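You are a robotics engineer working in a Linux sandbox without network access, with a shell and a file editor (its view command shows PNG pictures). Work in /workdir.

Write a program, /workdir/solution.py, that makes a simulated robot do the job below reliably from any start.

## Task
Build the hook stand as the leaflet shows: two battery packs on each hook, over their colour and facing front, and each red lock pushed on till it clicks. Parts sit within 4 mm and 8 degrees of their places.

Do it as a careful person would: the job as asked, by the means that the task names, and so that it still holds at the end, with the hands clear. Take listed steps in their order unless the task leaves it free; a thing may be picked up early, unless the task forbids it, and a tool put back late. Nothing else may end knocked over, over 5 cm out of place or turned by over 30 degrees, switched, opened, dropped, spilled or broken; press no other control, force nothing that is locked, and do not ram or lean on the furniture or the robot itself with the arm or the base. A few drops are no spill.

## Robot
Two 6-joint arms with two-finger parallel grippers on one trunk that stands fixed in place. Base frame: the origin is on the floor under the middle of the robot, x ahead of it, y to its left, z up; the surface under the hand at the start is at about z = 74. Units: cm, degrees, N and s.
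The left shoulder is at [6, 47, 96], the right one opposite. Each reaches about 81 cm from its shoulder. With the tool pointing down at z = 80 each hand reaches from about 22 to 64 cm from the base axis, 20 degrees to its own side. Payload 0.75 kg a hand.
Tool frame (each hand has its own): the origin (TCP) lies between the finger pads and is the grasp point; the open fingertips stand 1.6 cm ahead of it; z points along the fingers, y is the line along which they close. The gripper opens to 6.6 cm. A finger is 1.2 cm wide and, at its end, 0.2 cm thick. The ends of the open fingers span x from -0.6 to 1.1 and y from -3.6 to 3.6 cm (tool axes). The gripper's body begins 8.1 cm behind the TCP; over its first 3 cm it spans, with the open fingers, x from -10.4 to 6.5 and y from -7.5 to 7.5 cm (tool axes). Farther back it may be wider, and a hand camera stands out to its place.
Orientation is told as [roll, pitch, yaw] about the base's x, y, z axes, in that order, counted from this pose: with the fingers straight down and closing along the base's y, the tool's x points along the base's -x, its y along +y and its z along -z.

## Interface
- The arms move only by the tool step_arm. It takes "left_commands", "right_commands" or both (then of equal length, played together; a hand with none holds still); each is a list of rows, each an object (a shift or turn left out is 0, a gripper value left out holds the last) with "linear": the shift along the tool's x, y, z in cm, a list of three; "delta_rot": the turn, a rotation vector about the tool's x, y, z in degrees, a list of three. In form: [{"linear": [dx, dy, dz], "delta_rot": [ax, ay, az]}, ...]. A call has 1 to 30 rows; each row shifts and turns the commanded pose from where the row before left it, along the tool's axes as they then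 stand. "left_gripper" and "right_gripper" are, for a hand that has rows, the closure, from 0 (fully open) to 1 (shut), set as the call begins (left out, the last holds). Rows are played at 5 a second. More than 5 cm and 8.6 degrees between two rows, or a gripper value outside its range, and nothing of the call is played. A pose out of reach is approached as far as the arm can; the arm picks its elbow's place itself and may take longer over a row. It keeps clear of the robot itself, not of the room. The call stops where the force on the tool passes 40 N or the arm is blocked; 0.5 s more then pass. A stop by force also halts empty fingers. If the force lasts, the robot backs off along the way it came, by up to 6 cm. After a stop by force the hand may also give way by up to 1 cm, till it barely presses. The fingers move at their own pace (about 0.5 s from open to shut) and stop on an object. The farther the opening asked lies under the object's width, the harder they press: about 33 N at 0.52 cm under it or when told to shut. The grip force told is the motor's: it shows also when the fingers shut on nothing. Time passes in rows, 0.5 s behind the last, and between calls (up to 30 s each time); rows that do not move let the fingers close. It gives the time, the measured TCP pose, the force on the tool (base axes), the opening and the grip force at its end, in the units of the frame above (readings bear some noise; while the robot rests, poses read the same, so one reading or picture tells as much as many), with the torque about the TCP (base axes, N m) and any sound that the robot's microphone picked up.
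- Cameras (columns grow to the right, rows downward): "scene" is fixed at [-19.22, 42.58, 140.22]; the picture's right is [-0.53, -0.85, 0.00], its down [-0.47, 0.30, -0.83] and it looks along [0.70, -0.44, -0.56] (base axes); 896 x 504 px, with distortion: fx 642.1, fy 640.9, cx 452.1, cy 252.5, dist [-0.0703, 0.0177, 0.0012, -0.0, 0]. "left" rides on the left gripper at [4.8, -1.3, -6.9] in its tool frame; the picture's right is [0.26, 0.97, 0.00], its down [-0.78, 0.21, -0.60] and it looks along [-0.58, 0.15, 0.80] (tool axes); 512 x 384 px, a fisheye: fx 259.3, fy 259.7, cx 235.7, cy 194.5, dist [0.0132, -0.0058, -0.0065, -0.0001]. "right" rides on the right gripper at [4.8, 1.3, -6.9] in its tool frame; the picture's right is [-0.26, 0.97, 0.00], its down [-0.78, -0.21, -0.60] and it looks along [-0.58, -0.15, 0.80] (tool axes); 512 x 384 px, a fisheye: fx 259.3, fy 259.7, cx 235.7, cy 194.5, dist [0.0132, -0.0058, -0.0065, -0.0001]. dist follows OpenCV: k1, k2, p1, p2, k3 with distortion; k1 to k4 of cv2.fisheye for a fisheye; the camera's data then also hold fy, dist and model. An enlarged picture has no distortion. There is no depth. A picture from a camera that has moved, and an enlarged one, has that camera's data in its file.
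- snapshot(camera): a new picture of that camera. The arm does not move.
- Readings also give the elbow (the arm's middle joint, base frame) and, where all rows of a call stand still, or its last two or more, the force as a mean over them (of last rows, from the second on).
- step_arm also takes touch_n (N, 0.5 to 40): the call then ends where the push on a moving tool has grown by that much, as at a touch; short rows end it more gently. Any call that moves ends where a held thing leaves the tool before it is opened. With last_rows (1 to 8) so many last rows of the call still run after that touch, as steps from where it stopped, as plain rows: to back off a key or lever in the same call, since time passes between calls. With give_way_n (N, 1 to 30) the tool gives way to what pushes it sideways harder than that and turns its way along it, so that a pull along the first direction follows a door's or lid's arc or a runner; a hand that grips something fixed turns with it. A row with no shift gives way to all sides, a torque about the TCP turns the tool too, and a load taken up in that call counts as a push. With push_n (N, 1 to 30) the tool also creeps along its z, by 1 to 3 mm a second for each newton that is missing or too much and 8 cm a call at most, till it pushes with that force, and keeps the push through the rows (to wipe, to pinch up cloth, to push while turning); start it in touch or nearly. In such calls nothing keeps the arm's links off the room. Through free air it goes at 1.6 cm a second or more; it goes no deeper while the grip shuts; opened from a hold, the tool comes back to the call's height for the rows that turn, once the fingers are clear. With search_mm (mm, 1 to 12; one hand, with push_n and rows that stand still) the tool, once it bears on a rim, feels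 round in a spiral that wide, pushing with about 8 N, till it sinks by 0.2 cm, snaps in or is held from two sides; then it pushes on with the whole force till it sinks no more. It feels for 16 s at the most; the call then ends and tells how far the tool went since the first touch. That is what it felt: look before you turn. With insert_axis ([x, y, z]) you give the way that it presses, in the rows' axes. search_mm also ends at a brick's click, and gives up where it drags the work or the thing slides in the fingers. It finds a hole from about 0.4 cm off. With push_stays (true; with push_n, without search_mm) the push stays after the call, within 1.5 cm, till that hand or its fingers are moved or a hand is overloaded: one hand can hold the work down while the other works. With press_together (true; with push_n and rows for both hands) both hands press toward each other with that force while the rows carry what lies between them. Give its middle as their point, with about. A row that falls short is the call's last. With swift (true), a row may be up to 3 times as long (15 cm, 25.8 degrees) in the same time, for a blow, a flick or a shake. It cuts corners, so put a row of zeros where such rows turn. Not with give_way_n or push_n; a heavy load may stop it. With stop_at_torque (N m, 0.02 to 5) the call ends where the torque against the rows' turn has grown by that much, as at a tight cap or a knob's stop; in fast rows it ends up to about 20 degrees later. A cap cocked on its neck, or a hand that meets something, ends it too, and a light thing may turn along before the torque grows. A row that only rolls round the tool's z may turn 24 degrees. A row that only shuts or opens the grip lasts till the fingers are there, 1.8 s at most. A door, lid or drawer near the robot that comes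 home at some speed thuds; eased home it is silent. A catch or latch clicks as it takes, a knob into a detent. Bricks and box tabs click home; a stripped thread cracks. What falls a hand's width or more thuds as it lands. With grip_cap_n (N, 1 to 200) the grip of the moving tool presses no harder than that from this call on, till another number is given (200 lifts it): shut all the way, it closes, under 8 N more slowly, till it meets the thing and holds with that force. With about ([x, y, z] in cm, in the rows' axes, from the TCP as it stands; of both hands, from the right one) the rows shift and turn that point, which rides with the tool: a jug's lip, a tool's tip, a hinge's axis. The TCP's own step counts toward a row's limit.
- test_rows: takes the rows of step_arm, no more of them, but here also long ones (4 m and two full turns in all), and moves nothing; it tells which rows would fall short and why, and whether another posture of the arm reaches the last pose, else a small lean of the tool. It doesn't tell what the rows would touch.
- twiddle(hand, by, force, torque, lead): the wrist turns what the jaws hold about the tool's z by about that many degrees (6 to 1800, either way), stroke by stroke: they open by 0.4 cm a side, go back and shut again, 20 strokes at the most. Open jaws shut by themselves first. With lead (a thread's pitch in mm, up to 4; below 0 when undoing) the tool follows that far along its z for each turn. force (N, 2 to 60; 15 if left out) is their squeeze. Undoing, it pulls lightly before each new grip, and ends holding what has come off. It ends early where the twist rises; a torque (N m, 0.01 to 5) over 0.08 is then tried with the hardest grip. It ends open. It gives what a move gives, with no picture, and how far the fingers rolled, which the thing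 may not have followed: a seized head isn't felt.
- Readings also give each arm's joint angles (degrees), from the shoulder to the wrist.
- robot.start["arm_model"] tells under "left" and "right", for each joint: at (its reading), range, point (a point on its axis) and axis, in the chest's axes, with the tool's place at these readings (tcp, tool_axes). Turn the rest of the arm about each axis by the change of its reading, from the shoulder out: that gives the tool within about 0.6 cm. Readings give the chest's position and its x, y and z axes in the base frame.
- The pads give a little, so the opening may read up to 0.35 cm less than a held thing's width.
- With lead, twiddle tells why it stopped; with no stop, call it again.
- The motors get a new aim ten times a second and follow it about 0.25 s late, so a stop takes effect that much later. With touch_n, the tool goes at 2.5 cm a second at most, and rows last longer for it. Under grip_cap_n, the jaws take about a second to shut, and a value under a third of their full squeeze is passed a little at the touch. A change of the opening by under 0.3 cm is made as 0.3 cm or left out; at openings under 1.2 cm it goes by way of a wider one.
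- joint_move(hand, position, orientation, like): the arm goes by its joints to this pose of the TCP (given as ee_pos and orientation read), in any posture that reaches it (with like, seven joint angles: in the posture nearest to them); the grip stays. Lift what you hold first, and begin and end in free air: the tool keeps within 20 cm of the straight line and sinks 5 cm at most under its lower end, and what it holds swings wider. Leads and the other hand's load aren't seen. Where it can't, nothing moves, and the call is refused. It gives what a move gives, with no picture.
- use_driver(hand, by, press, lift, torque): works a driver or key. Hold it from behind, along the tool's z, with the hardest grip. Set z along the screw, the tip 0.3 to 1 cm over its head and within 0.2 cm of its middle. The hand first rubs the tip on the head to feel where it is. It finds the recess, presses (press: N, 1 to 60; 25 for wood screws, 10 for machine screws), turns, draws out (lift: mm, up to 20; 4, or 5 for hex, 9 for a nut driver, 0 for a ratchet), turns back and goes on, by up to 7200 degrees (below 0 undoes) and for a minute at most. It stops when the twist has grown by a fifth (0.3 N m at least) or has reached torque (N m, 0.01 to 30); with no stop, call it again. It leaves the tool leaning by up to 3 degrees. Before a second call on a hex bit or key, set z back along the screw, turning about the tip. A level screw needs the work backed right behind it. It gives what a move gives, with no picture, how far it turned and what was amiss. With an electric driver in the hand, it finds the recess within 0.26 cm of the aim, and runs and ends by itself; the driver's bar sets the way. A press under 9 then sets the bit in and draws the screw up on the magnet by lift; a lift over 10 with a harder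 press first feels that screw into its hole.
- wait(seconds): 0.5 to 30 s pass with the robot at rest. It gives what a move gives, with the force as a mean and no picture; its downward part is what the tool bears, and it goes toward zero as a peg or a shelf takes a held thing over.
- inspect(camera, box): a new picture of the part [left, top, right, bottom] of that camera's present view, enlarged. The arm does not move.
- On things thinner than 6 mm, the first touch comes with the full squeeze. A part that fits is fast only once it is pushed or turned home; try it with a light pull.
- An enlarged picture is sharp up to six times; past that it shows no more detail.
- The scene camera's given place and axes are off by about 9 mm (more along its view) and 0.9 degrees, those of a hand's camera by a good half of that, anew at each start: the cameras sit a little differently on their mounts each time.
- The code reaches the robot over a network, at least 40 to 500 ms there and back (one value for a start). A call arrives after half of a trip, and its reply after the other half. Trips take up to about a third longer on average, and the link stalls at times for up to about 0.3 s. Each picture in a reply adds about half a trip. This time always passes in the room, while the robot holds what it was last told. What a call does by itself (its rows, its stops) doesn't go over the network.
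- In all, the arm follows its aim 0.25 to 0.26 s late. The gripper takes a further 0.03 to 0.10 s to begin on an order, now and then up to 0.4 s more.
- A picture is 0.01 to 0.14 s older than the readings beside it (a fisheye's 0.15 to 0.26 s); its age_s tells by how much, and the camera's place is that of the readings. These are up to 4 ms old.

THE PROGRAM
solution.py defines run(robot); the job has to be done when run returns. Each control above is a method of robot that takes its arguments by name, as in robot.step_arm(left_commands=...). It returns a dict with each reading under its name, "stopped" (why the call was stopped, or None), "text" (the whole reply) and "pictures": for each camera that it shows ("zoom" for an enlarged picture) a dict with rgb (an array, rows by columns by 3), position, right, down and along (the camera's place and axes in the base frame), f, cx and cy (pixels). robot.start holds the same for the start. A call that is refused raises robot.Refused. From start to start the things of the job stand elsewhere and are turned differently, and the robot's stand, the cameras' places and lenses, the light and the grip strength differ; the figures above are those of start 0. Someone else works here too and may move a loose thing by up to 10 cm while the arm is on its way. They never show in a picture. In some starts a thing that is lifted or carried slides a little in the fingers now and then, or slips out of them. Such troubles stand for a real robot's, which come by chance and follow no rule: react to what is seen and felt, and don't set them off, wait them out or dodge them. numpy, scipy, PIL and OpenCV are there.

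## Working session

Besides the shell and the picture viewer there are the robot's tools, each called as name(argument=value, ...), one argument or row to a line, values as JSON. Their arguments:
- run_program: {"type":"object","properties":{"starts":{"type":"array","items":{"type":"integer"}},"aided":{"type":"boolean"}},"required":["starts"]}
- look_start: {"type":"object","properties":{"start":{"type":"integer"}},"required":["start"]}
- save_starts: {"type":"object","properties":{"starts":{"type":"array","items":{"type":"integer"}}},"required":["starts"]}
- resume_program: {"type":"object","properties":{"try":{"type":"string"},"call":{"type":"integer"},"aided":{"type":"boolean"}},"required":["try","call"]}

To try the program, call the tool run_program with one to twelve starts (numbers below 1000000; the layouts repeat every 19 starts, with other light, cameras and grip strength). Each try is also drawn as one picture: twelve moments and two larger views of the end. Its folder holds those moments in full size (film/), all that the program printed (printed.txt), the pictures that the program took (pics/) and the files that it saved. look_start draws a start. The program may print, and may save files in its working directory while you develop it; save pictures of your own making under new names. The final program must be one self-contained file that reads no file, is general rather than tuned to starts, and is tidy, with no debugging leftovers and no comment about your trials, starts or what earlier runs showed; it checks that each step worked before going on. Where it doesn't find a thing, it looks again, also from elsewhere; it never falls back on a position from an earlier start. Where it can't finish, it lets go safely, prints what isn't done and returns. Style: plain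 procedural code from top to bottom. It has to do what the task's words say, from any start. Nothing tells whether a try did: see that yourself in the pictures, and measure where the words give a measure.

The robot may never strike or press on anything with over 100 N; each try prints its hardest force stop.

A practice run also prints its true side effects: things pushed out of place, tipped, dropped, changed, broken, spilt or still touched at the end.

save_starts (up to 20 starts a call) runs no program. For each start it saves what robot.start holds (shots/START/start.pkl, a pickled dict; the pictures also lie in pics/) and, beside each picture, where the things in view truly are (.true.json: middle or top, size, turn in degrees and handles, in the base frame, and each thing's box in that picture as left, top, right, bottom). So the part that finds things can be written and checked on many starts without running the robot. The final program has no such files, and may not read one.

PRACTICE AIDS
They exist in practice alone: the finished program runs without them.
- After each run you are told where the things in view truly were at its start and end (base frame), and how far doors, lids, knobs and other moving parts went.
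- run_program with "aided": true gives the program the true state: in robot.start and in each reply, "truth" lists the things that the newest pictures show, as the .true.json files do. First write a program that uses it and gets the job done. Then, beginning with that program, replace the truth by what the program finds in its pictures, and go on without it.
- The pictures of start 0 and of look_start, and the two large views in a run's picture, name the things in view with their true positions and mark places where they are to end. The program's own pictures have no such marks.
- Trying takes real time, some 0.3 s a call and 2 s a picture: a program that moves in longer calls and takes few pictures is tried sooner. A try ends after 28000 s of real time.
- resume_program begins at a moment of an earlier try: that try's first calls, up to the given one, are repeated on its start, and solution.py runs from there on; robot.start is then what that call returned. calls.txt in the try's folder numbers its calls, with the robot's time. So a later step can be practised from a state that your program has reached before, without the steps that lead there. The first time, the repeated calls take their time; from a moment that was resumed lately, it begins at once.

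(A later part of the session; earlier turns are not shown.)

```bash
cd /workdir; ls -la src; wc -l src/*.py; cat mk.sh; cat src/mk.sh 2>/dev/null
```

```text
total 76
drwxr-xr-x 2 agent agent  4096 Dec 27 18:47 .
drwxr-xr-x 8 agent agent  4096 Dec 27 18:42 ..
-rw-r--r-- 1 agent agent 14237 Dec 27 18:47 a_base.py
-rw-r--r-- 1 agent agent 14490 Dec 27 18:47 b_vision.py
-rw-r--r-- 1 agent agent 11586 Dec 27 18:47 c_motion.py
-rw-r--r-- 1 agent agent  4709 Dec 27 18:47 d_job.py
-rw-r--r-- 1 agent agent  2949 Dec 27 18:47 dbg.py
-rwxr-xr-x 1 agent agent   173 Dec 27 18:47 mk.sh
-rw-r--r-- 1 agent agent  1714 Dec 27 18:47 view.py
-rw-r--r-- 1 agent agent   414 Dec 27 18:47 x_a.py
  297 src/a_base.py
  304 src/b_vision.py
  257 src/c_motion.py
   85 src/d_job.py
   71 src/dbg.py
   27 src/view.py
    9 src/x_a.py
 1050 total
#!/bin/bash
# mk.sh [extra files]: practice build
cd /workdir/src; cat a_base.py b_vision.py c_motion.py d_job.py "$@" > ../solution.py; python -m py_compile ../solution.pycat: mk.sh: No such file or directory
```

```bash
cd /workdir/src; cat a_base.py
```

```text
"""Builds the hook stand: crossbar, four hooks, two rounds of packs, four locks.

The program keeps one estimate (a Kalman filter) of the arms' joint errors, the cameras' mounts and
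the poses of all parts, and corrects it by fitting the parts' outlines to enlarged pictures.  Each
part is looked at, picked, passed to the other hand if need be, measured in the fingers, fitted and
checked.  Units are cm and degrees; poses are 4 x 4 matrices; a twist is a turn followed by a shift.
"""
import itertools

import cv2
import numpy as np
from numpy.linalg import inv, norm, solve
from scipy.spatial import ConvexHull
from scipy.spatial.transform import Rotation


# ---------------------------------------------------------------- poses

def pose(at=(0, 0, 0), turn=(0, 0, 0)):
    """The pose (or array of poses) with this origin and this rotation vector."""
    at, turn = np.broadcast_arrays(np.asarray(at, float), np.asarray(turn, float))
    T = np.tile(np.eye(4), at.shape[:-1] + (1, 1))
    if turn.any():
        R = Rotation.from_rotvec(np.radians(turn).reshape(-1, 3)).as_matrix()
        T[..., :3, :3] = R.reshape(at.shape[:-1] + (3, 3))
    T[..., :3, 3] = at
    return T


def spin(axis, angle):
    """A turn (or array of turns) about the axis 'x', 'y' or 'z'."""
    i, j = {'x': (1, 2), 'y': (2, 0), 'z': (0, 1)}[axis]
    angle = np.radians(angle)
    T = np.tile(np.eye(4), np.shape(angle) + (1, 1))
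    T[..., i, i] = T[..., j, j] = np.cos(angle)
    T[..., j, i] = np.sin(angle)
    T[..., i, j] = -np.sin(angle)
    return T


def twist(T):
    turn = Rotation.from_matrix(T[..., :3, :3]).as_rotvec(degrees=True)
    return np.concatenate([turn, T[..., :3, 3]], axis=-1)


def untwist(d):
    return pose(d[..., 3:], d[..., :3])


def adjoint(T):
    """Takes a small twist in the frame T into the frame that T is given in."""
    A = np.kron(np.eye(2), T[:3, :3])
    A[3:, :3] = np.radians(np.cross(T[:3, 3], T[:3, :3].T).T)
    return A


def carry(T, points):
    return points @ np.swapaxes(T[..., :3, :3], -1, -2) + T[..., None, :3, 3]


def unit(v):
    return v / (norm(v, axis=-1, keepdims=True) + 1e-12)


def blend(A, B, step=2.5, angle=5.0):
    """Poses on the straight way from A (left out) to B."""
    d = twist(inv(A) @ B)
    n = int(max(norm(d[3:]) / step, norm(d[:3]) / angle)) + 1
    return A @ untwist(np.outer(np.arange(1, n + 1) / n, d))


# ---------------------------------------------------------------- the arms

SIDE = {'left': 1, 'right': -1}
OTHER = {'left': 'right', 'right': 'left'}
SHOULDER = np.array([6.0, 47.0, 96.0])
UPPER_ARM, FOREARM, HAND, ELBOW_BEND = 30.58, 30.0, 19.98, 11.25
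LOWEST = np.array([-60, -70, 23, -172, 10, -172])
HIGHEST = np.array([100, 68, 160, 172, 112, 172])
REST = np.array([5.0, -25, 120, 0, 70, 0])
TOOL_DOWN = np.diag([-1.0, 1, -1])
FULL_OPENING = 6.6


def arm_frames(hand, q):
    """Shoulder, elbow and tool poses for the six joint angles q (or an array of them)."""
    s = SIDE[hand]
    shoulder = pose(SHOULDER * [1, s, 1]) @ spin('z', -s * q[..., 0]) @ spin('y', q[..., 1] + ELBOW_BEND)
    elbow = shoulder @ pose((0, 0, UPPER_ARM)) @ spin('y', q[..., 2] - ELBOW_BEND)
    wrist = spin('z', -s * q[..., 3]) @ spin('y', q[..., 4]) @ spin('z', -s * q[..., 5])
    return shoulder, elbow, elbow @ pose((0, 0, FOREARM)) @ wrist @ pose((0, 0, HAND))


def forward(hand, q):
    return arm_frames(hand, q)[2]


def inverse(hand, T):
    """Joint angles for the tool pose T; out of reach, the elbow comes out straight."""
    s = SIDE[hand]
    x, y, z = np.moveaxis(T[..., :3, 3] - HAND * T[..., :3, 2] - SHOULDER * [1, s, 1], -1, 0)
    cosine = (x * x + y * y + z * z - UPPER_ARM ** 2 - FOREARM ** 2) / (2 * UPPER_ARM * FOREARM)
    bend = np.arccos(np.clip(cosine, -1, 1))
    lean = np.arctan2(np.hypot(x, y), z) - np.arctan2(FOREARM * np.sin(bend), UPPER_ARM + FOREARM * np.cos(bend))
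    waist = np.arctan2(y, x)
    M = spin('y', -np.degrees(lean + bend)) @ spin('z', -np.degrees(waist)) @ T
    q = [-s * waist, lean, bend, -s * np.arctan2(M[..., 1, 2], M[..., 0, 2]),
         np.arccos(np.clip(M[..., 2, 2], -1, 1)), -s * np.arctan2(M[..., 2, 1], -M[..., 2, 0])]
    return np.degrees(np.stack(q, -1)) + [0, -ELBOW_BEND, ELBOW_BEND, 0, 0, 0]


def screws(hand, q):
    """The tool's twist, in its own frame, for one degree of each joint (a column each)."""
    return twist(inv(forward(hand, q)) @ forward(hand, q + np.eye(6) * 0.01)).T / 0.01


def gravity_torque(hand, q):
    """The arm's own weight on each joint, in N m."""
    _, elbow, tool = arm_frames(hand, q + np.vstack([np.zeros(6), np.eye(6) * 0.01]))
    energy = 0.0981 * (0.75 * elbow[:, 2, 3] + (0.35 * tool @ [0, 0, -HAND, 1] + 0.9 * tool @ [-1.5, 0, -11.5, 1])[:, 2])
    return (energy[0] - energy[1:]) / np.radians(0.01)


# ---------------------------------------------------------------- shapes, made of convex solids

COLOURS = {
    'vague': (0.4, 0.4, 0.4), 'table': (0.62, 0.50, 0.33), 'board': (0.62, 0.60, 0.52), 'wood': (0.55, 0.40, 0.22),
    'dark': (0.20, 0.21, 0.23), 'black': (0.10, 0.10, 0.10), 'white': (0.72, 0.74, 0.75), 'steel': (0.45, 0.47, 0.52),
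    'red': (0.65, 0.12, 0.12), 'teal': (0.15, 0.42, 0.47), 'orange': (0.75, 0.35, 0.12),
    'purple': (0.35, 0.18, 0.52), 'green': (0.28, 0.52, 0.16)}
MATERIALS = list(COLOURS)
VAGUE, TABLE = 0, 1     # these two hide and obstruct, but their edges are not used
MOST_PLANES = 14


def span(half, middle=0.0):
    return middle - half, middle + half


def box(x, y, z):
    return np.array(list(itertools.product(*map(np.atleast_1d, (x, y, z)))), float)


def capped(x, y, z, cx, cy, cz):
    """A box with its top edges chamfered."""
    return np.vstack([box(x, y, (z[0], z[1] - cz)), box((x[0] + cx, x[1] - cx), (y[0] + cy, y[1] - cy), z[1])])


def lathe(rings, sides):
    """A round solid along x, from (x, radius) pairs."""
    a = np.arange(sides) * 2 * np.pi / sides
    return np.vstack([np.c_[np.full(sides, x), r * np.cos(a), r * np.sin(a)] for x, r in rings])


def make_shape(solids, spacing=0.5):
    """Edges (for outlines), planes (for rays and clearances) and sample points of (material, corners) solids."""
    edges, planes, points = [], [], []
    for k, (_, corners) in enumerate(solids):
        hull = ConvexHull(corners)
        faces, face_of = np.unique(hull.equations.round(6), axis=0, return_inverse=True)
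        face_of = face_of.ravel()
        for t, triangle in enumerate(hull.simplices):
            for c, neighbour in enumerate(hull.neighbors[t]):
                n1, n2 = faces[face_of[t], :3], faces[face_of[neighbour], :3]
                if face_of[t] < face_of[neighbour] and n1 @ n2 < 0.99999:
                    a, b = corners[np.delete(triangle, c)]
                    edges.append(np.r_[a, b, n1, n2, k])
                    points.append(np.linspace(a, b, int(norm(b - a) / spacing) + 2))
        if len(faces) > MOST_PLANES:
            normals = np.vstack([lathe([(0, 1)], MOST_PLANES - 2), (1, 0, 0), (-1, 0, 0)])
            faces = np.c_[normals, -(corners @ normals.T).max(0)]
        planes.append(np.resize(faces, (MOST_PLANES, 4)))
        grid = box(*[np.linspace(lo, hi, int((hi - lo) / (2 * spacing)) + 2) for lo, hi in zip(corners.min(0), corners.max(0))])
        points.append(grid[(grid @ faces[:, :3].T + faces[:, 3]).max(1) < 1e-4])
    edges, points = np.array(edges), np.vstack(points)
    return {'a': edges[:, 0:3], 'b': edges[:, 3:6], 'n1': edges[:, 6:9], 'n2': edges[:, 9:12],
            'solid': edges[:, 12].astype(int), 'planes': np.array(planes),
            'corners': np.array([box(*zip(c.min(0), c.max(0))) for _, c in solids]),
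            'material': np.array([MATERIALS.index(m) for m, _ in solids]),
            'points': points[np.unique(np.round(points / (0.6 * spacing)), axis=0, return_index=True)[1]]}


# The gripper, in the tool's frame; a finger's y counts from its pad.
FINGER_SECTIONS = [box((-0.15, 0.86), (0, 0.13), 1.6), box((-1.9, 1.81), (0.49, 2.28), -3.2),
                   box((-2.8, 2.95), (0.55, 2.85), -4.6), box((-3.1, 2.95), (0.6, 2.9), -7.7)]
FINGER_SOLIDS = [(m, np.vstack(FINGER_SECTIONS[k:k + 2])) for k, m in enumerate(('black', 'vague', 'vague'))]
FINGER = {s: make_shape([(m, corners * [1, s, 1]) for m, corners in FINGER_SOLIDS], 0.6) for s in (1, -1)}
PALM = {hand: make_shape([('vague', box((-2.6, 2.2), span(7.6), (-10.8, -7.7))),
                          ('vague', box((2.2, 6.7), span(1.1, -1.5 * s), (-9.9, -7.6))),
                          ('vague', box((-11.2, -2.6), span(2.7), (-14.6, -9.6))),
                          ('vague', box(span(3.0), span(3.0), (-23, -10.8)))], 0.9) for hand, s in SIDE.items()}
LINK = make_shape([('vague', box(span(3.0), span(3.0), (-2, 29)))], 2.0)
TRUNK = make_shape([('vague', box((-15, 17.5), span(65), (75, 83.5)))]
                   + [('vague', box(span(8, 6), span(8, 47 * s), (83, 99))) for s in (1, -1)], 20)

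# The kit.  Its frame lies on the board, x away from the robot; the leaflet gives the order of the colours.
LABELS = {'teal': 11.1, 'orange': 3.7, 'purple': -3.7, 'green': -11.1}
PACK_SLOTS = [(-18.5, 22.3, 'purple'), (-18.5, 39.5, 'orange'), (-7.5, 22.3, 'teal'), (-7.5, 39.5, 'green'),
              (-7.5, 30.9, 'purple'), (3.5, 22.3, 'green'), (3.5, 30.9, 'orange'), (3.5, 39.5, 'teal')]
RACK_PLACES = [-22.2 - 5.8 * k for k in range(4)]
BOARD_TOP = 74.8
BAR_SEAT, NOTCH_FLOOR, PEG_LEVEL, PEG_TIP = 13.6, 2.55, -1.45, -8.9
HOLE_MIDDLE, HANG_POINT = 3.38, 3.83


def finger_pair(width):
    return make_shape([(m, (corners + [0, width / 2, 0]) * [1, s, 1]) for s in (1, -1) for m, corners in FINGER_SOLIDS], 5)


def kit_solids():
    solids = [('table', box((-29.3, 50), (-100, 60), (-4, -0.8))),
              ('board', box((-24.4, 9.45), span(42.95), (-0.8, 0))),
              ('wood', box(span(0.48, 3.5), (-42, -20), (0, 5.45)))]
    for s in (1, -1):
        solids += [('vague', box(span(0.3, x + s * 1.2), span(1.9, y), (0, 2))) for x, y, _ in PACK_SLOTS]
        solids += [('vague', box(span(0.8, -13.5), span(0.2, y + s * 1.15), (0, 0.3))) for y in RACK_PLACES]
        solids += [('vague', box(span(0.25, -20 + s * 0.85), span(1, y), (0, 1))) for y in (12, -12)]
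    return solids


def stand_solids():
    solids = [('dark', box((-12.43, 4.5), span(16.98), (0, 0.6)))]
    solids += [(colour, box(span(1.38, -10.67), span(2.98, y), (0.3, 0.61))) for colour, y in LABELS.items()]
    for s in (1, -1):
        post = [box(span(1), (14.6, 16.8), (0.3, BAR_SEAT)), capped(span(0.65), (16.2, 16.8), (12, 16.4), 0, 0.15, 0.2)]
        post += [capped((0.55, 1), (14.6, 16.8), (12, 16.68), 0.15, 0.15, 0.22) * [t, 1, 1] for t in (1, -1)]
        solids += [('dark', corners * [1, s, 1]) for corners in post]
    return solids


def bar_solids():
    ends = np.r_[-16.1, np.ravel([span(1.32, y) for y in sorted(LABELS.values())]), 16.1].reshape(-1, 2)
    teeth = [('white', capped(span(0.5), y, (2.2, 3.1), 0.25, 0.25, 0.25)) for y in ends]
    return [('white', box(span(0.5), span(16.1), (0, NOTCH_FLOOR)))] + teeth


def hook_solids():
    y = span(1.19)
    peg = lathe([(PEG_TIP, 0.08), (PEG_TIP + 0.3, 0.2), (-0.7, 0.2)], 12) + [0, 0, PEG_LEVEL]
    return [('steel', corners) for corners in (box((-0.86, -0.55), y, (-2.35, 0.1)), box((0.53, 0.82), y, (-1.8, 0.1)),
                                               box((-0.86, 0.82), y, (0, 0.26)), peg)]


def pack_solids(colour):
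    x = span(0.13)
    card = [box(x, span(2.8), (-4.75, 2.86)), box(x, span(2.8), (4.1, 4.75))]
    card += [np.vstack([box(x, (1.33, 2.8), 2.86), box(x, (0, 2.8), 4.1)]) * [1, s, 1] for s in (1, -1)]
    return [(colour, corners) for corners in card] + [('vague', box(span(0.85), span(2.25), (-4.3, 1.3)))]


def lock_solids():
    return [('red', lathe([(-0.98, 0.78), (-0.86, 0.9), (0.86, 0.9), (0.98, 0.78)], 20))]


def scenery(bodies):
    """The solids of (name, shape, pose) bodies as one table."""
    corners = np.vstack([carry(T, shape['corners']) for _, shape, T in bodies])
    return {'planes': np.vstack([shape['planes'] @ inv(T) for _, shape, T in bodies]),
            'low': corners.min(1), 'high': corners.max(1),
            'material': np.concatenate([shape['material'] for _, shape, _ in bodies]),
            'owner': np.concatenate([[name] * len(shape['planes']) for name, shape, _ in bodies])}


def cast(scene, eye, rays, skip=None):
    """For the rays eye + t * ray: t at the first hit and the solid hit (-1: none); skip is a solid for each ray."""
    rays = np.where(np.abs(rays) < 1e-9, 1e-9, rays)
    t0, t1 = (scene['low'] - eye) / rays[:, None], (scene['high'] - eye) / rays[:, None]
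    near = np.maximum(np.minimum(t0, t1).max(2), 0) < np.maximum(t0, t1).min(2)
    if skip is not None:
        near[np.arange(len(rays)), skip] = False
    r, s = np.nonzero(near)
    slope = np.einsum('npk,nk->np', scene['planes'][s, :, :3], rays[r])
    t = -(scene['planes'] @ np.r_[eye, 1])[s] / np.where(slope == 0, 1e-12, slope)
    enter, leave = np.where(slope < 0, t, -np.inf).max(1), np.where(slope < 0, np.inf, t).min(1)
    hits = np.full(near.shape, np.inf)
    hits[r, s] = np.where((enter > 0) & (enter < leave), enter, np.inf)
    first = hits.min(1)
    return first, np.where(np.isfinite(first), hits.argmin(1), -1)


def clearance(scene, points, margin=0.0, most=2.0):
    """For each set of points (sets x points x 3), its least distance from the scenery, less the points' margins."""
    least = np.full(len(points), most)
    margin = np.broadcast_to(margin, points.shape[1])
    far = most + margin.max()
    low, high = points.min(1)[:, None] - far, points.max(1)[:, None] + far
    near = ((low < scene['high']) & (high > scene['low'])).all(2)
    for s in np.nonzero(near.any(0))[0]:
        sets = np.nonzero(near[:, s])[0]
        inside = True
        for k in range(3):
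            inside = inside & (np.abs(points[sets, :, k] - (scene['low'][s, k] + scene['high'][s, k]) / 2)
                               < far + (scene['high'][s, k] - scene['low'][s, k]) / 2)
        i, j = np.nonzero(inside)
        gaps = (scene['planes'][s, :, :3] @ points[sets[i], j].T + scene['planes'][s, :, 3:]).max(0)
        np.minimum.at(least, sets[i], gaps - margin[j])
    return least
```

```bash
cd /workdir/src; cat b_vision.py
```

```text
# ---------------------------------------------------------------- the estimate
#
# w['nodes'] is a tree of frames.  Each node has six errors in the filter, whose covariance is w['P']:
# for an arm its joints' zero errors, for a camera or a thing a twist in its own frame.

def tool_reading(reply, hand):
    T = pose(reply[hand + '_ee_pos'])
    T[:3, :3] = Rotation.from_euler('xyz', reply[hand + '_orientation'], degrees=True).as_matrix() @ TOOL_DOWN
    return T


def camera_reading(picture):
    T = pose(picture['position'])
    T[:3, :3] = Rotation.from_matrix(np.c_[picture['right'], picture['down'], picture['along']]).as_matrix()
    return T


def take_readings(w, reply):
    for hand in SIDE:
        arm = w['nodes'][hand]
        arm['tool'] = tool_reading(reply, hand)
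        arm['width'] = reply[hand + '_gripper_width']
        before = arm.get('q')
        arm['q'] = np.delete(reply[hand + '_joint angles'], 2)
        if before is not None:
            travel = np.minimum(np.abs(arm['q'] - before).sum() / 60, 1)
            w['P'][arm['slot'], arm['slot']] += travel * np.diag([0.04, 0.04, 0.04, 0.08, 0.08, 0.08]) ** 2
        exact = inverse(hand, arm['tool'])
        if np.abs(exact - arm['q']).max() < 0.4:
            arm['q'] = exact


def add_node(w, name, spread, **fields):
    n = len(w['P'])
    w['P'] = np.pad(w['P'], (0, 6))
    w['P'][n:, n:] = np.diag(np.square(spread))
    w['nodes'][name] = dict(fields, slot=slice(n, n + 6))


def frame(w, name):
    """A node's pose in the base frame, and how that pose's twist (in base axes) follows from the filter's errors."""
    if name is None:
        return np.eye(4), np.zeros((6, len(w['P'])))
    node = w['nodes'][name]
    T, J = frame(w, node['parent'])
    if name in SIDE:
        T = forward(name, node['q'] + node['zero']) @ inv(forward(name, node['q'])) @ node['tool']
        J[:, node['slot']] = adjoint(T) @ screws(name, node['q'] + node['zero'])
    else:
        T = T @ node['T']
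        J[:, node['slot']] = adjoint(T)
    return T, J


def where(w, name, seen_from=None):
    return inv(frame(w, seen_from)[0]) @ frame(w, name)[0]


def relative(w, name, seen_from):
    """The pose of a node in another's frame, and how its twist (in its own axes) follows from the filter's errors."""
    (A, JA), (B, JB) = frame(w, seen_from), frame(w, name)
    return inv(A) @ B, adjoint(inv(B)) @ (JB - JA)


def correct(w, H, information, pull):
    """Kalman update by a measurement of H @ errors, given as its information matrix and vector."""
    gain = w['P'] @ H.T @ inv(np.eye(len(H)) + information @ H @ w['P'] @ H.T)
    errors = gain @ pull
    w['P'] -= gain @ information @ H @ w['P']
    w['P'] = (w['P'] + w['P'].T) / 2
    for name, node in w['nodes'].items():
        if name in SIDE:
            node['zero'] = node['zero'] + errors[node['slot']]
        else:
            node['T'] = node['T'] @ untwist(errors[node['slot']])


def loosen(w, name, spread, about=(0, 0, 0)):
    """Admits that a thing may have moved: by this spread in its parent's axes, turning about a point of its own."""
    node = w['nodes'][name]
    A = adjoint(pose(about) @ inv(pose(-node['T'][:3, 3]) @ node['T']))
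    w['P'][node['slot'], node['slot']] += A @ np.diag(np.square(spread)) @ A.T


def attach(w, name, parent):
    """From now on the thing moves with another parent."""
    node = w['nodes'][name]
    T, H = relative(w, name, parent)
    F = np.eye(len(w['P']))
    F[node['slot']] = H
    w['P'] = F @ w['P'] @ F.T
    node.update(parent=parent, T=T)


def put(w, name, parent, T, spread):
    """Forgets what was known of a thing's pose and sets it anew."""
    node = w['nodes'][name]
    w['P'][node['slot']] = 0
    w['P'][:, node['slot']] = 0
    node.update(parent=parent, T=T)
    loosen(w, name, spread)


def gripper_bodies(hand, T, width):
    return [(hand, FINGER[s], T @ pose((0, s * width / 2, 0))) for s in (1, -1)] + [(hand, PALM[hand], T)]


def arm_bodies(w, hand):
    arm = w['nodes'][hand]
    shoulder, elbow, _ = arm_frames(hand, arm['q'] + arm['zero'])
    return gripper_bodies(hand, where(w, hand), arm['width']) + [(hand, LINK, shoulder), (hand, LINK, elbow)]


def thing_bodies(w, leave_out=()):
    return [(name, node['shape'], where(w, name)) for name, node in w['nodes'].items()
            if 'shape' in node and not node.get('lost') and name not in leave_out]


# ---------------------------------------------------------------- fitting outlines to pictures

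def tint(rgb):
    """Two colour ratios and the (played down) brightness, all as logarithms."""
    log = np.log(rgb + np.float32(0.04))
    return np.stack([log[..., 0] - log[..., 1], log[..., 2] - log[..., 1], 0.35 * log.mean(-1)], -1)


TINTS = tint(np.array(list(COLOURS.values())))


def project(picture, points):
    return points[..., :2] / np.maximum(points[..., 2:], 1e-3) * picture['f'] + picture['centre']


def pixels(image, at):
    at = at.astype(np.float32)
    return cv2.remap(image, at[..., 0], at[..., 1], cv2.INTER_LINEAR, borderMode=cv2.BORDER_REPLICATE)


def outline(picture, camera, scene, body, spacing):
    """Points on the visible silhouette of a body, with outward normals (camera frame) and expected contrast."""
    name, shape, T = body
    M = inv(camera) @ T
    a, b = carry(M, shape['a']), carry(M, shape['b'])
    n1, n2 = shape['n1'] @ M[:3, :3].T, shape['n2'] @ M[:3, :3].T
    good = ((n1 * a).sum(1) * (n2 * a).sum(1) < 0) & (shape['material'][shape['solid']] > TABLE)
    (height, width), f, (cx, cy) = picture['image'].shape[:2], picture['f'], picture['centre']
    start, end = np.zeros(len(a)), np.ones(len(a))
    for border in ((f, 0, cx - 4), (-f, 0, width - 5 - cx), (0, f, cy - 4), (0, -f, height - 5 - cy)):
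        da, db = a @ border, b @ border
        crossing = da / np.where(da == db, 1e-9, da - db)
        good &= (da > 0) | (db > 0)
        start = np.where(da < 0, np.maximum(start, crossing), start)
        end = np.where(db < 0, np.minimum(end, crossing), end)
    edge = np.nonzero(good & (end > start))[0]
    a, b = (a + start[:, None] * (b - a))[edge], (a + end[:, None] * (b - a))[edge]
    total = np.floor(np.cumsum(norm(project(picture, a) - project(picture, b), axis=1)) / spacing + 0.5).astype(int)
    count = np.diff(total, prepend=0)
    k = np.repeat(np.arange(len(edge)), count)
    if not len(k):
        return None
    a, b, edge = a[k], b[k], edge[k]
    u = (np.arange(len(k)) - (total - count)[k] + 0.5) / count[k]
    X = a + (u * a[:, 2] / (u * a[:, 2] + (1 - u) * b[:, 2]))[:, None] * (b - a)
    N = unit(np.cross(a, b))
    N *= np.sign((N * (n1 + n2)[edge]).sum(1))[:, None]
    beside = X + np.maximum(1.5 * X[:, 2:] / f, 0.04) * N
    own = (scene['owner'] == name).argmax() + shape['solid'][edge]
    t, hit = cast(scene, camera[:3, 3], np.vstack([X, beside]) @ camera[:3, :3].T, np.r_[own, own])
    gap = (t.reshape(2, -1) - 1) * norm(X, axis=1)
    material, behind = scene['material'][own], np.where(hit < 0, VAGUE, scene['material'][hit])[len(X):]
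    keep = (gap[0] > -0.03) & (gap[1] > -0.3) & (behind != material)
    if not keep.any():
        return None
    contrast = unit(TINTS[material] - TINTS[behind]) * (behind != VAGUE)[:, None]
    return X[keep], N[keep], contrast[keep]


def edges_near(picture, X, N, contrast, reach):
    """Along each outline point's normal: the distances (pixels) and merits of the five best edges within reach."""
    at, normal = project(picture, X), unit(N[:, :2])
    d = np.arange(-reach - 3, reach + 4)
    line = at[:, None] + d[:, None] * normal[:, None]
    profile = np.mean([pixels(picture['image'], line + s * (normal[:, None, ::-1] * [1, -1])) for s in (-3, -1, 1, 3)], 0)
    inside, outside = (profile[:, :-4] + profile[:, 1:-3]) / 2, (profile[:, 3:-1] + profile[:, 4:]) / 2
    step = norm((inside - outside) @ np.float32([[1, 0, 0.2], [-1, -1, 0.2], [0, 1, 0.2]]), axis=2)
    before, here, after = step[:, :-2], step[:, 1:-1], step[:, 2:]
    peak = (here > before) & (here >= after)
    distance = d[3:-3] + peak * 0.5 * (before - after) / np.minimum(before + after - 2 * here, -1e-9)
    change = (tint(inside) - tint(outside))[:, 1:-1]
    strength = (change ** 2).sum(2)
    agreement = np.where(contrast.any(1)[:, None], (unit(change) * contrast[:, None]).sum(2), 0.5)
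    merit = peak * strength / (strength + 0.05 ** 2) * np.clip(0.4 + 0.8 * agreement, 0.1, 1)
    best = np.argsort(-merit, 1)[:, :5]
    return np.take_along_axis(distance, best, 1), np.take_along_axis(merit, best, 1)


def fit(picture, camera, group, others, prior):
    """Moves a rigid group of bodies, within the prior (a covariance in the first one's frame), onto the picture's edges.

    Returns the twist found, the information that the edges give on it, the number of outline points and the
    share of them that lie on an edge; or None if too little of the group is in view.
    """
    T = group[0][2]
    moved, root = np.eye(4), np.linalg.cholesky(prior + 1e-8 * np.eye(6))
    random = np.random.default_rng(0)
    reach = None
    for _ in range(5):
        bodies = [(name, shape, T @ moved @ inv(T) @ B) for name, shape, B in group]
        scene = scenery(bodies + others)
        found = [o for o in (outline(picture, camera, scene, body, picture['spacing']) for body in bodies) if o]
        if sum(len(o[0]) for o in found) < 8:
            return None
        X, N, contrast = map(np.vstack, zip(*found))
        M = inv(T @ moved) @ camera
        gradient = (N * (picture['f'] / X[:, 2] / norm(N[:, :2], axis=1))[:, None]) @ M[:3, :3].T
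        J = np.c_[np.radians(np.cross(carry(M, X), gradient)), gradient]
        W = J @ root
        first = reach is None
        reach = int(np.clip(3 * np.percentile(norm(W, axis=1), 80) + 4 if first else reach / 3, 5, 70))
        distance, merit = edges_near(picture, X, N, contrast, reach)
        so_far = solve(root, twist(moved))
        x = random.normal(size=(min(reach ** 2 // 4, 300), 6)) * (1 if first else min(reach / np.median(norm(W, axis=1)) / 4, 1))
        x[0] = 0
        for blur in np.geomspace(max(reach / 5, 1.5), 1.2, 4 if reach < 8 else 12):
            miss = distance - (x @ W.T)[..., None]
            match = merit * np.exp(-0.5 * (miss / blur) ** 2)
            total = match.sum(2) + 0.15
            best = np.argsort(((x + so_far) ** 2).sum(1) * 1.5 - np.log(total).sum(1))[:max(len(x) // 2, 3)]
            x, miss, match, total = x[best], miss[best], match[best], total[best]
            weight, pull = match.sum(2) / total / (3 * blur ** 2), (match * miss).sum(2) / total / (3 * blur ** 2)
            x = x + solve((W.T * weight[:, None]) @ W + np.eye(6), (pull @ W - x - so_far)[..., None])[..., 0]
        moved = moved @ untwist(root @ x[0])
        if reach == 5 and np.abs(W @ x[0]).max() < 2.5:
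            break
    return {'twist': twist(moved), 'information': (J.T * weight[0]) @ J, 'points': len(X),
            'support': (match[0].sum(1) / total[0]).mean() / 0.87}


def measure(w, picture, names, least_support=0.55):
    """Fits the named things, as one rigid group, to the picture, and corrects the estimate if they are there."""
    camera = picture['camera']
    bodies = thing_bodies(w) + arm_bodies(w, 'left') + arm_bodies(w, 'right')
    if names[0] in SIDE:
        group = [(names[0], finger_pair(w['nodes'][names[0]]['width']), where(w, names[0]))]
    else:
        group = [body for name in names for body in bodies if body[0] == name]
    _, H = relative(w, names[0], camera)
    radius = np.clip(np.ptp(group[0][1]['points'], axis=0).max() / 2, 1, 25)
    floor = np.diag(np.repeat([np.degrees(0.03 / radius), 0.03], 3) ** 2) * len(names) ** 0.5
    prior = H @ w['P'] @ H.T + floor
    result = fit(picture, where(w, camera), group, [body for body in bodies if body[0] not in names], prior)
    if result and result['support'] >= least_support:
        information = result['information']
        floor = floor + np.diag(np.repeat(0.06 * norm(result['twist'].reshape(2, 3), axis=1), 3) ** 2)
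        soften = inv(np.eye(6) + information @ floor)
        correct(w, H, soften @ information, soften @ (information + inv(prior)) @ result['twist'])
    return result


def lens_pixels(lens, points):
    """Where points (camera frame) lie in a camera's plain picture."""
    off_axis = norm(points[:, :2], axis=1, keepdims=True)
    angle = np.arctan2(off_axis, points[:, 2:])
    if lens['model'] != 'fisheye':
        angle = np.tan(np.minimum(angle, 1.0))
    return unit(points[:, :2]) * angle * (1 + lens['dist'][0] * angle ** 2) * lens['f'] + [lens['cx'], lens['cy']]


def take_picture(w, eye, points=None):
    """An enlarged picture of these points (base frame), or of all that the camera sees."""
    camera = eye + ' camera'
    lens = w['nodes'][camera]['lens']
    size = np.array(lens['rgb'].shape[1::-1])
    low, high = (np.zeros(2), size) if eye == 'scene' else (np.array([40, 0]), np.array([430, 330]))
    if points is not None:
        at = np.clip(lens_pixels(lens, carry(inv(where(w, camera)), points)), low, high)
        middle, half = (at.min(0) + at.max(0)) / 2, max(np.ptp(at, axis=0).max() / 2 + 12, 45)
        low, high = np.maximum(middle - half, low), np.minimum(middle + half, high)
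    zoom = w['robot'].inspect(camera=eye, box=[int(v) for v in (*low, *high)])['pictures']['zoom']
    if eye in SIDE:
        w['nodes'][eye]['tool'] = camera_reading(zoom) @ inv(w['nodes'][camera]['mount'])
    return {'camera': camera, 'f': zoom['f'], 'centre': np.array([zoom['cx'], zoom['cy']]) - 0.25,
            'image': cv2.GaussianBlur(zoom['rgb'].astype(np.float32) / 255, (0, 0), 0.8),
            'spacing': 7 if points is None else 10}


def observe(w, picture, first=()):
    """Corrects the estimate by all things in the picture; returns each one's support."""
    def doubt(name):
        T, H = relative(w, name, picture['camera'])
        return np.sqrt(np.trace((H @ w['P'] @ H.T)[3:, 3:])) / norm(T[:3, 3]) * picture['f']

    things = [body[0] for body in thing_bodies(w)]
    if doubt('stand') > 6:
        resting = [name for name in things if w['nodes'][name]['parent'] not in SIDE and name != 'stand']
        measure(w, picture, ['stand'] + resting, 0.45)
    support = {}
    for name in sorted(things, key=lambda n: (n not in ('stand', 'kit'), n in first)):
        result = measure(w, picture, [name])
        if result:
            support[name] = result['support']
    return support
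```

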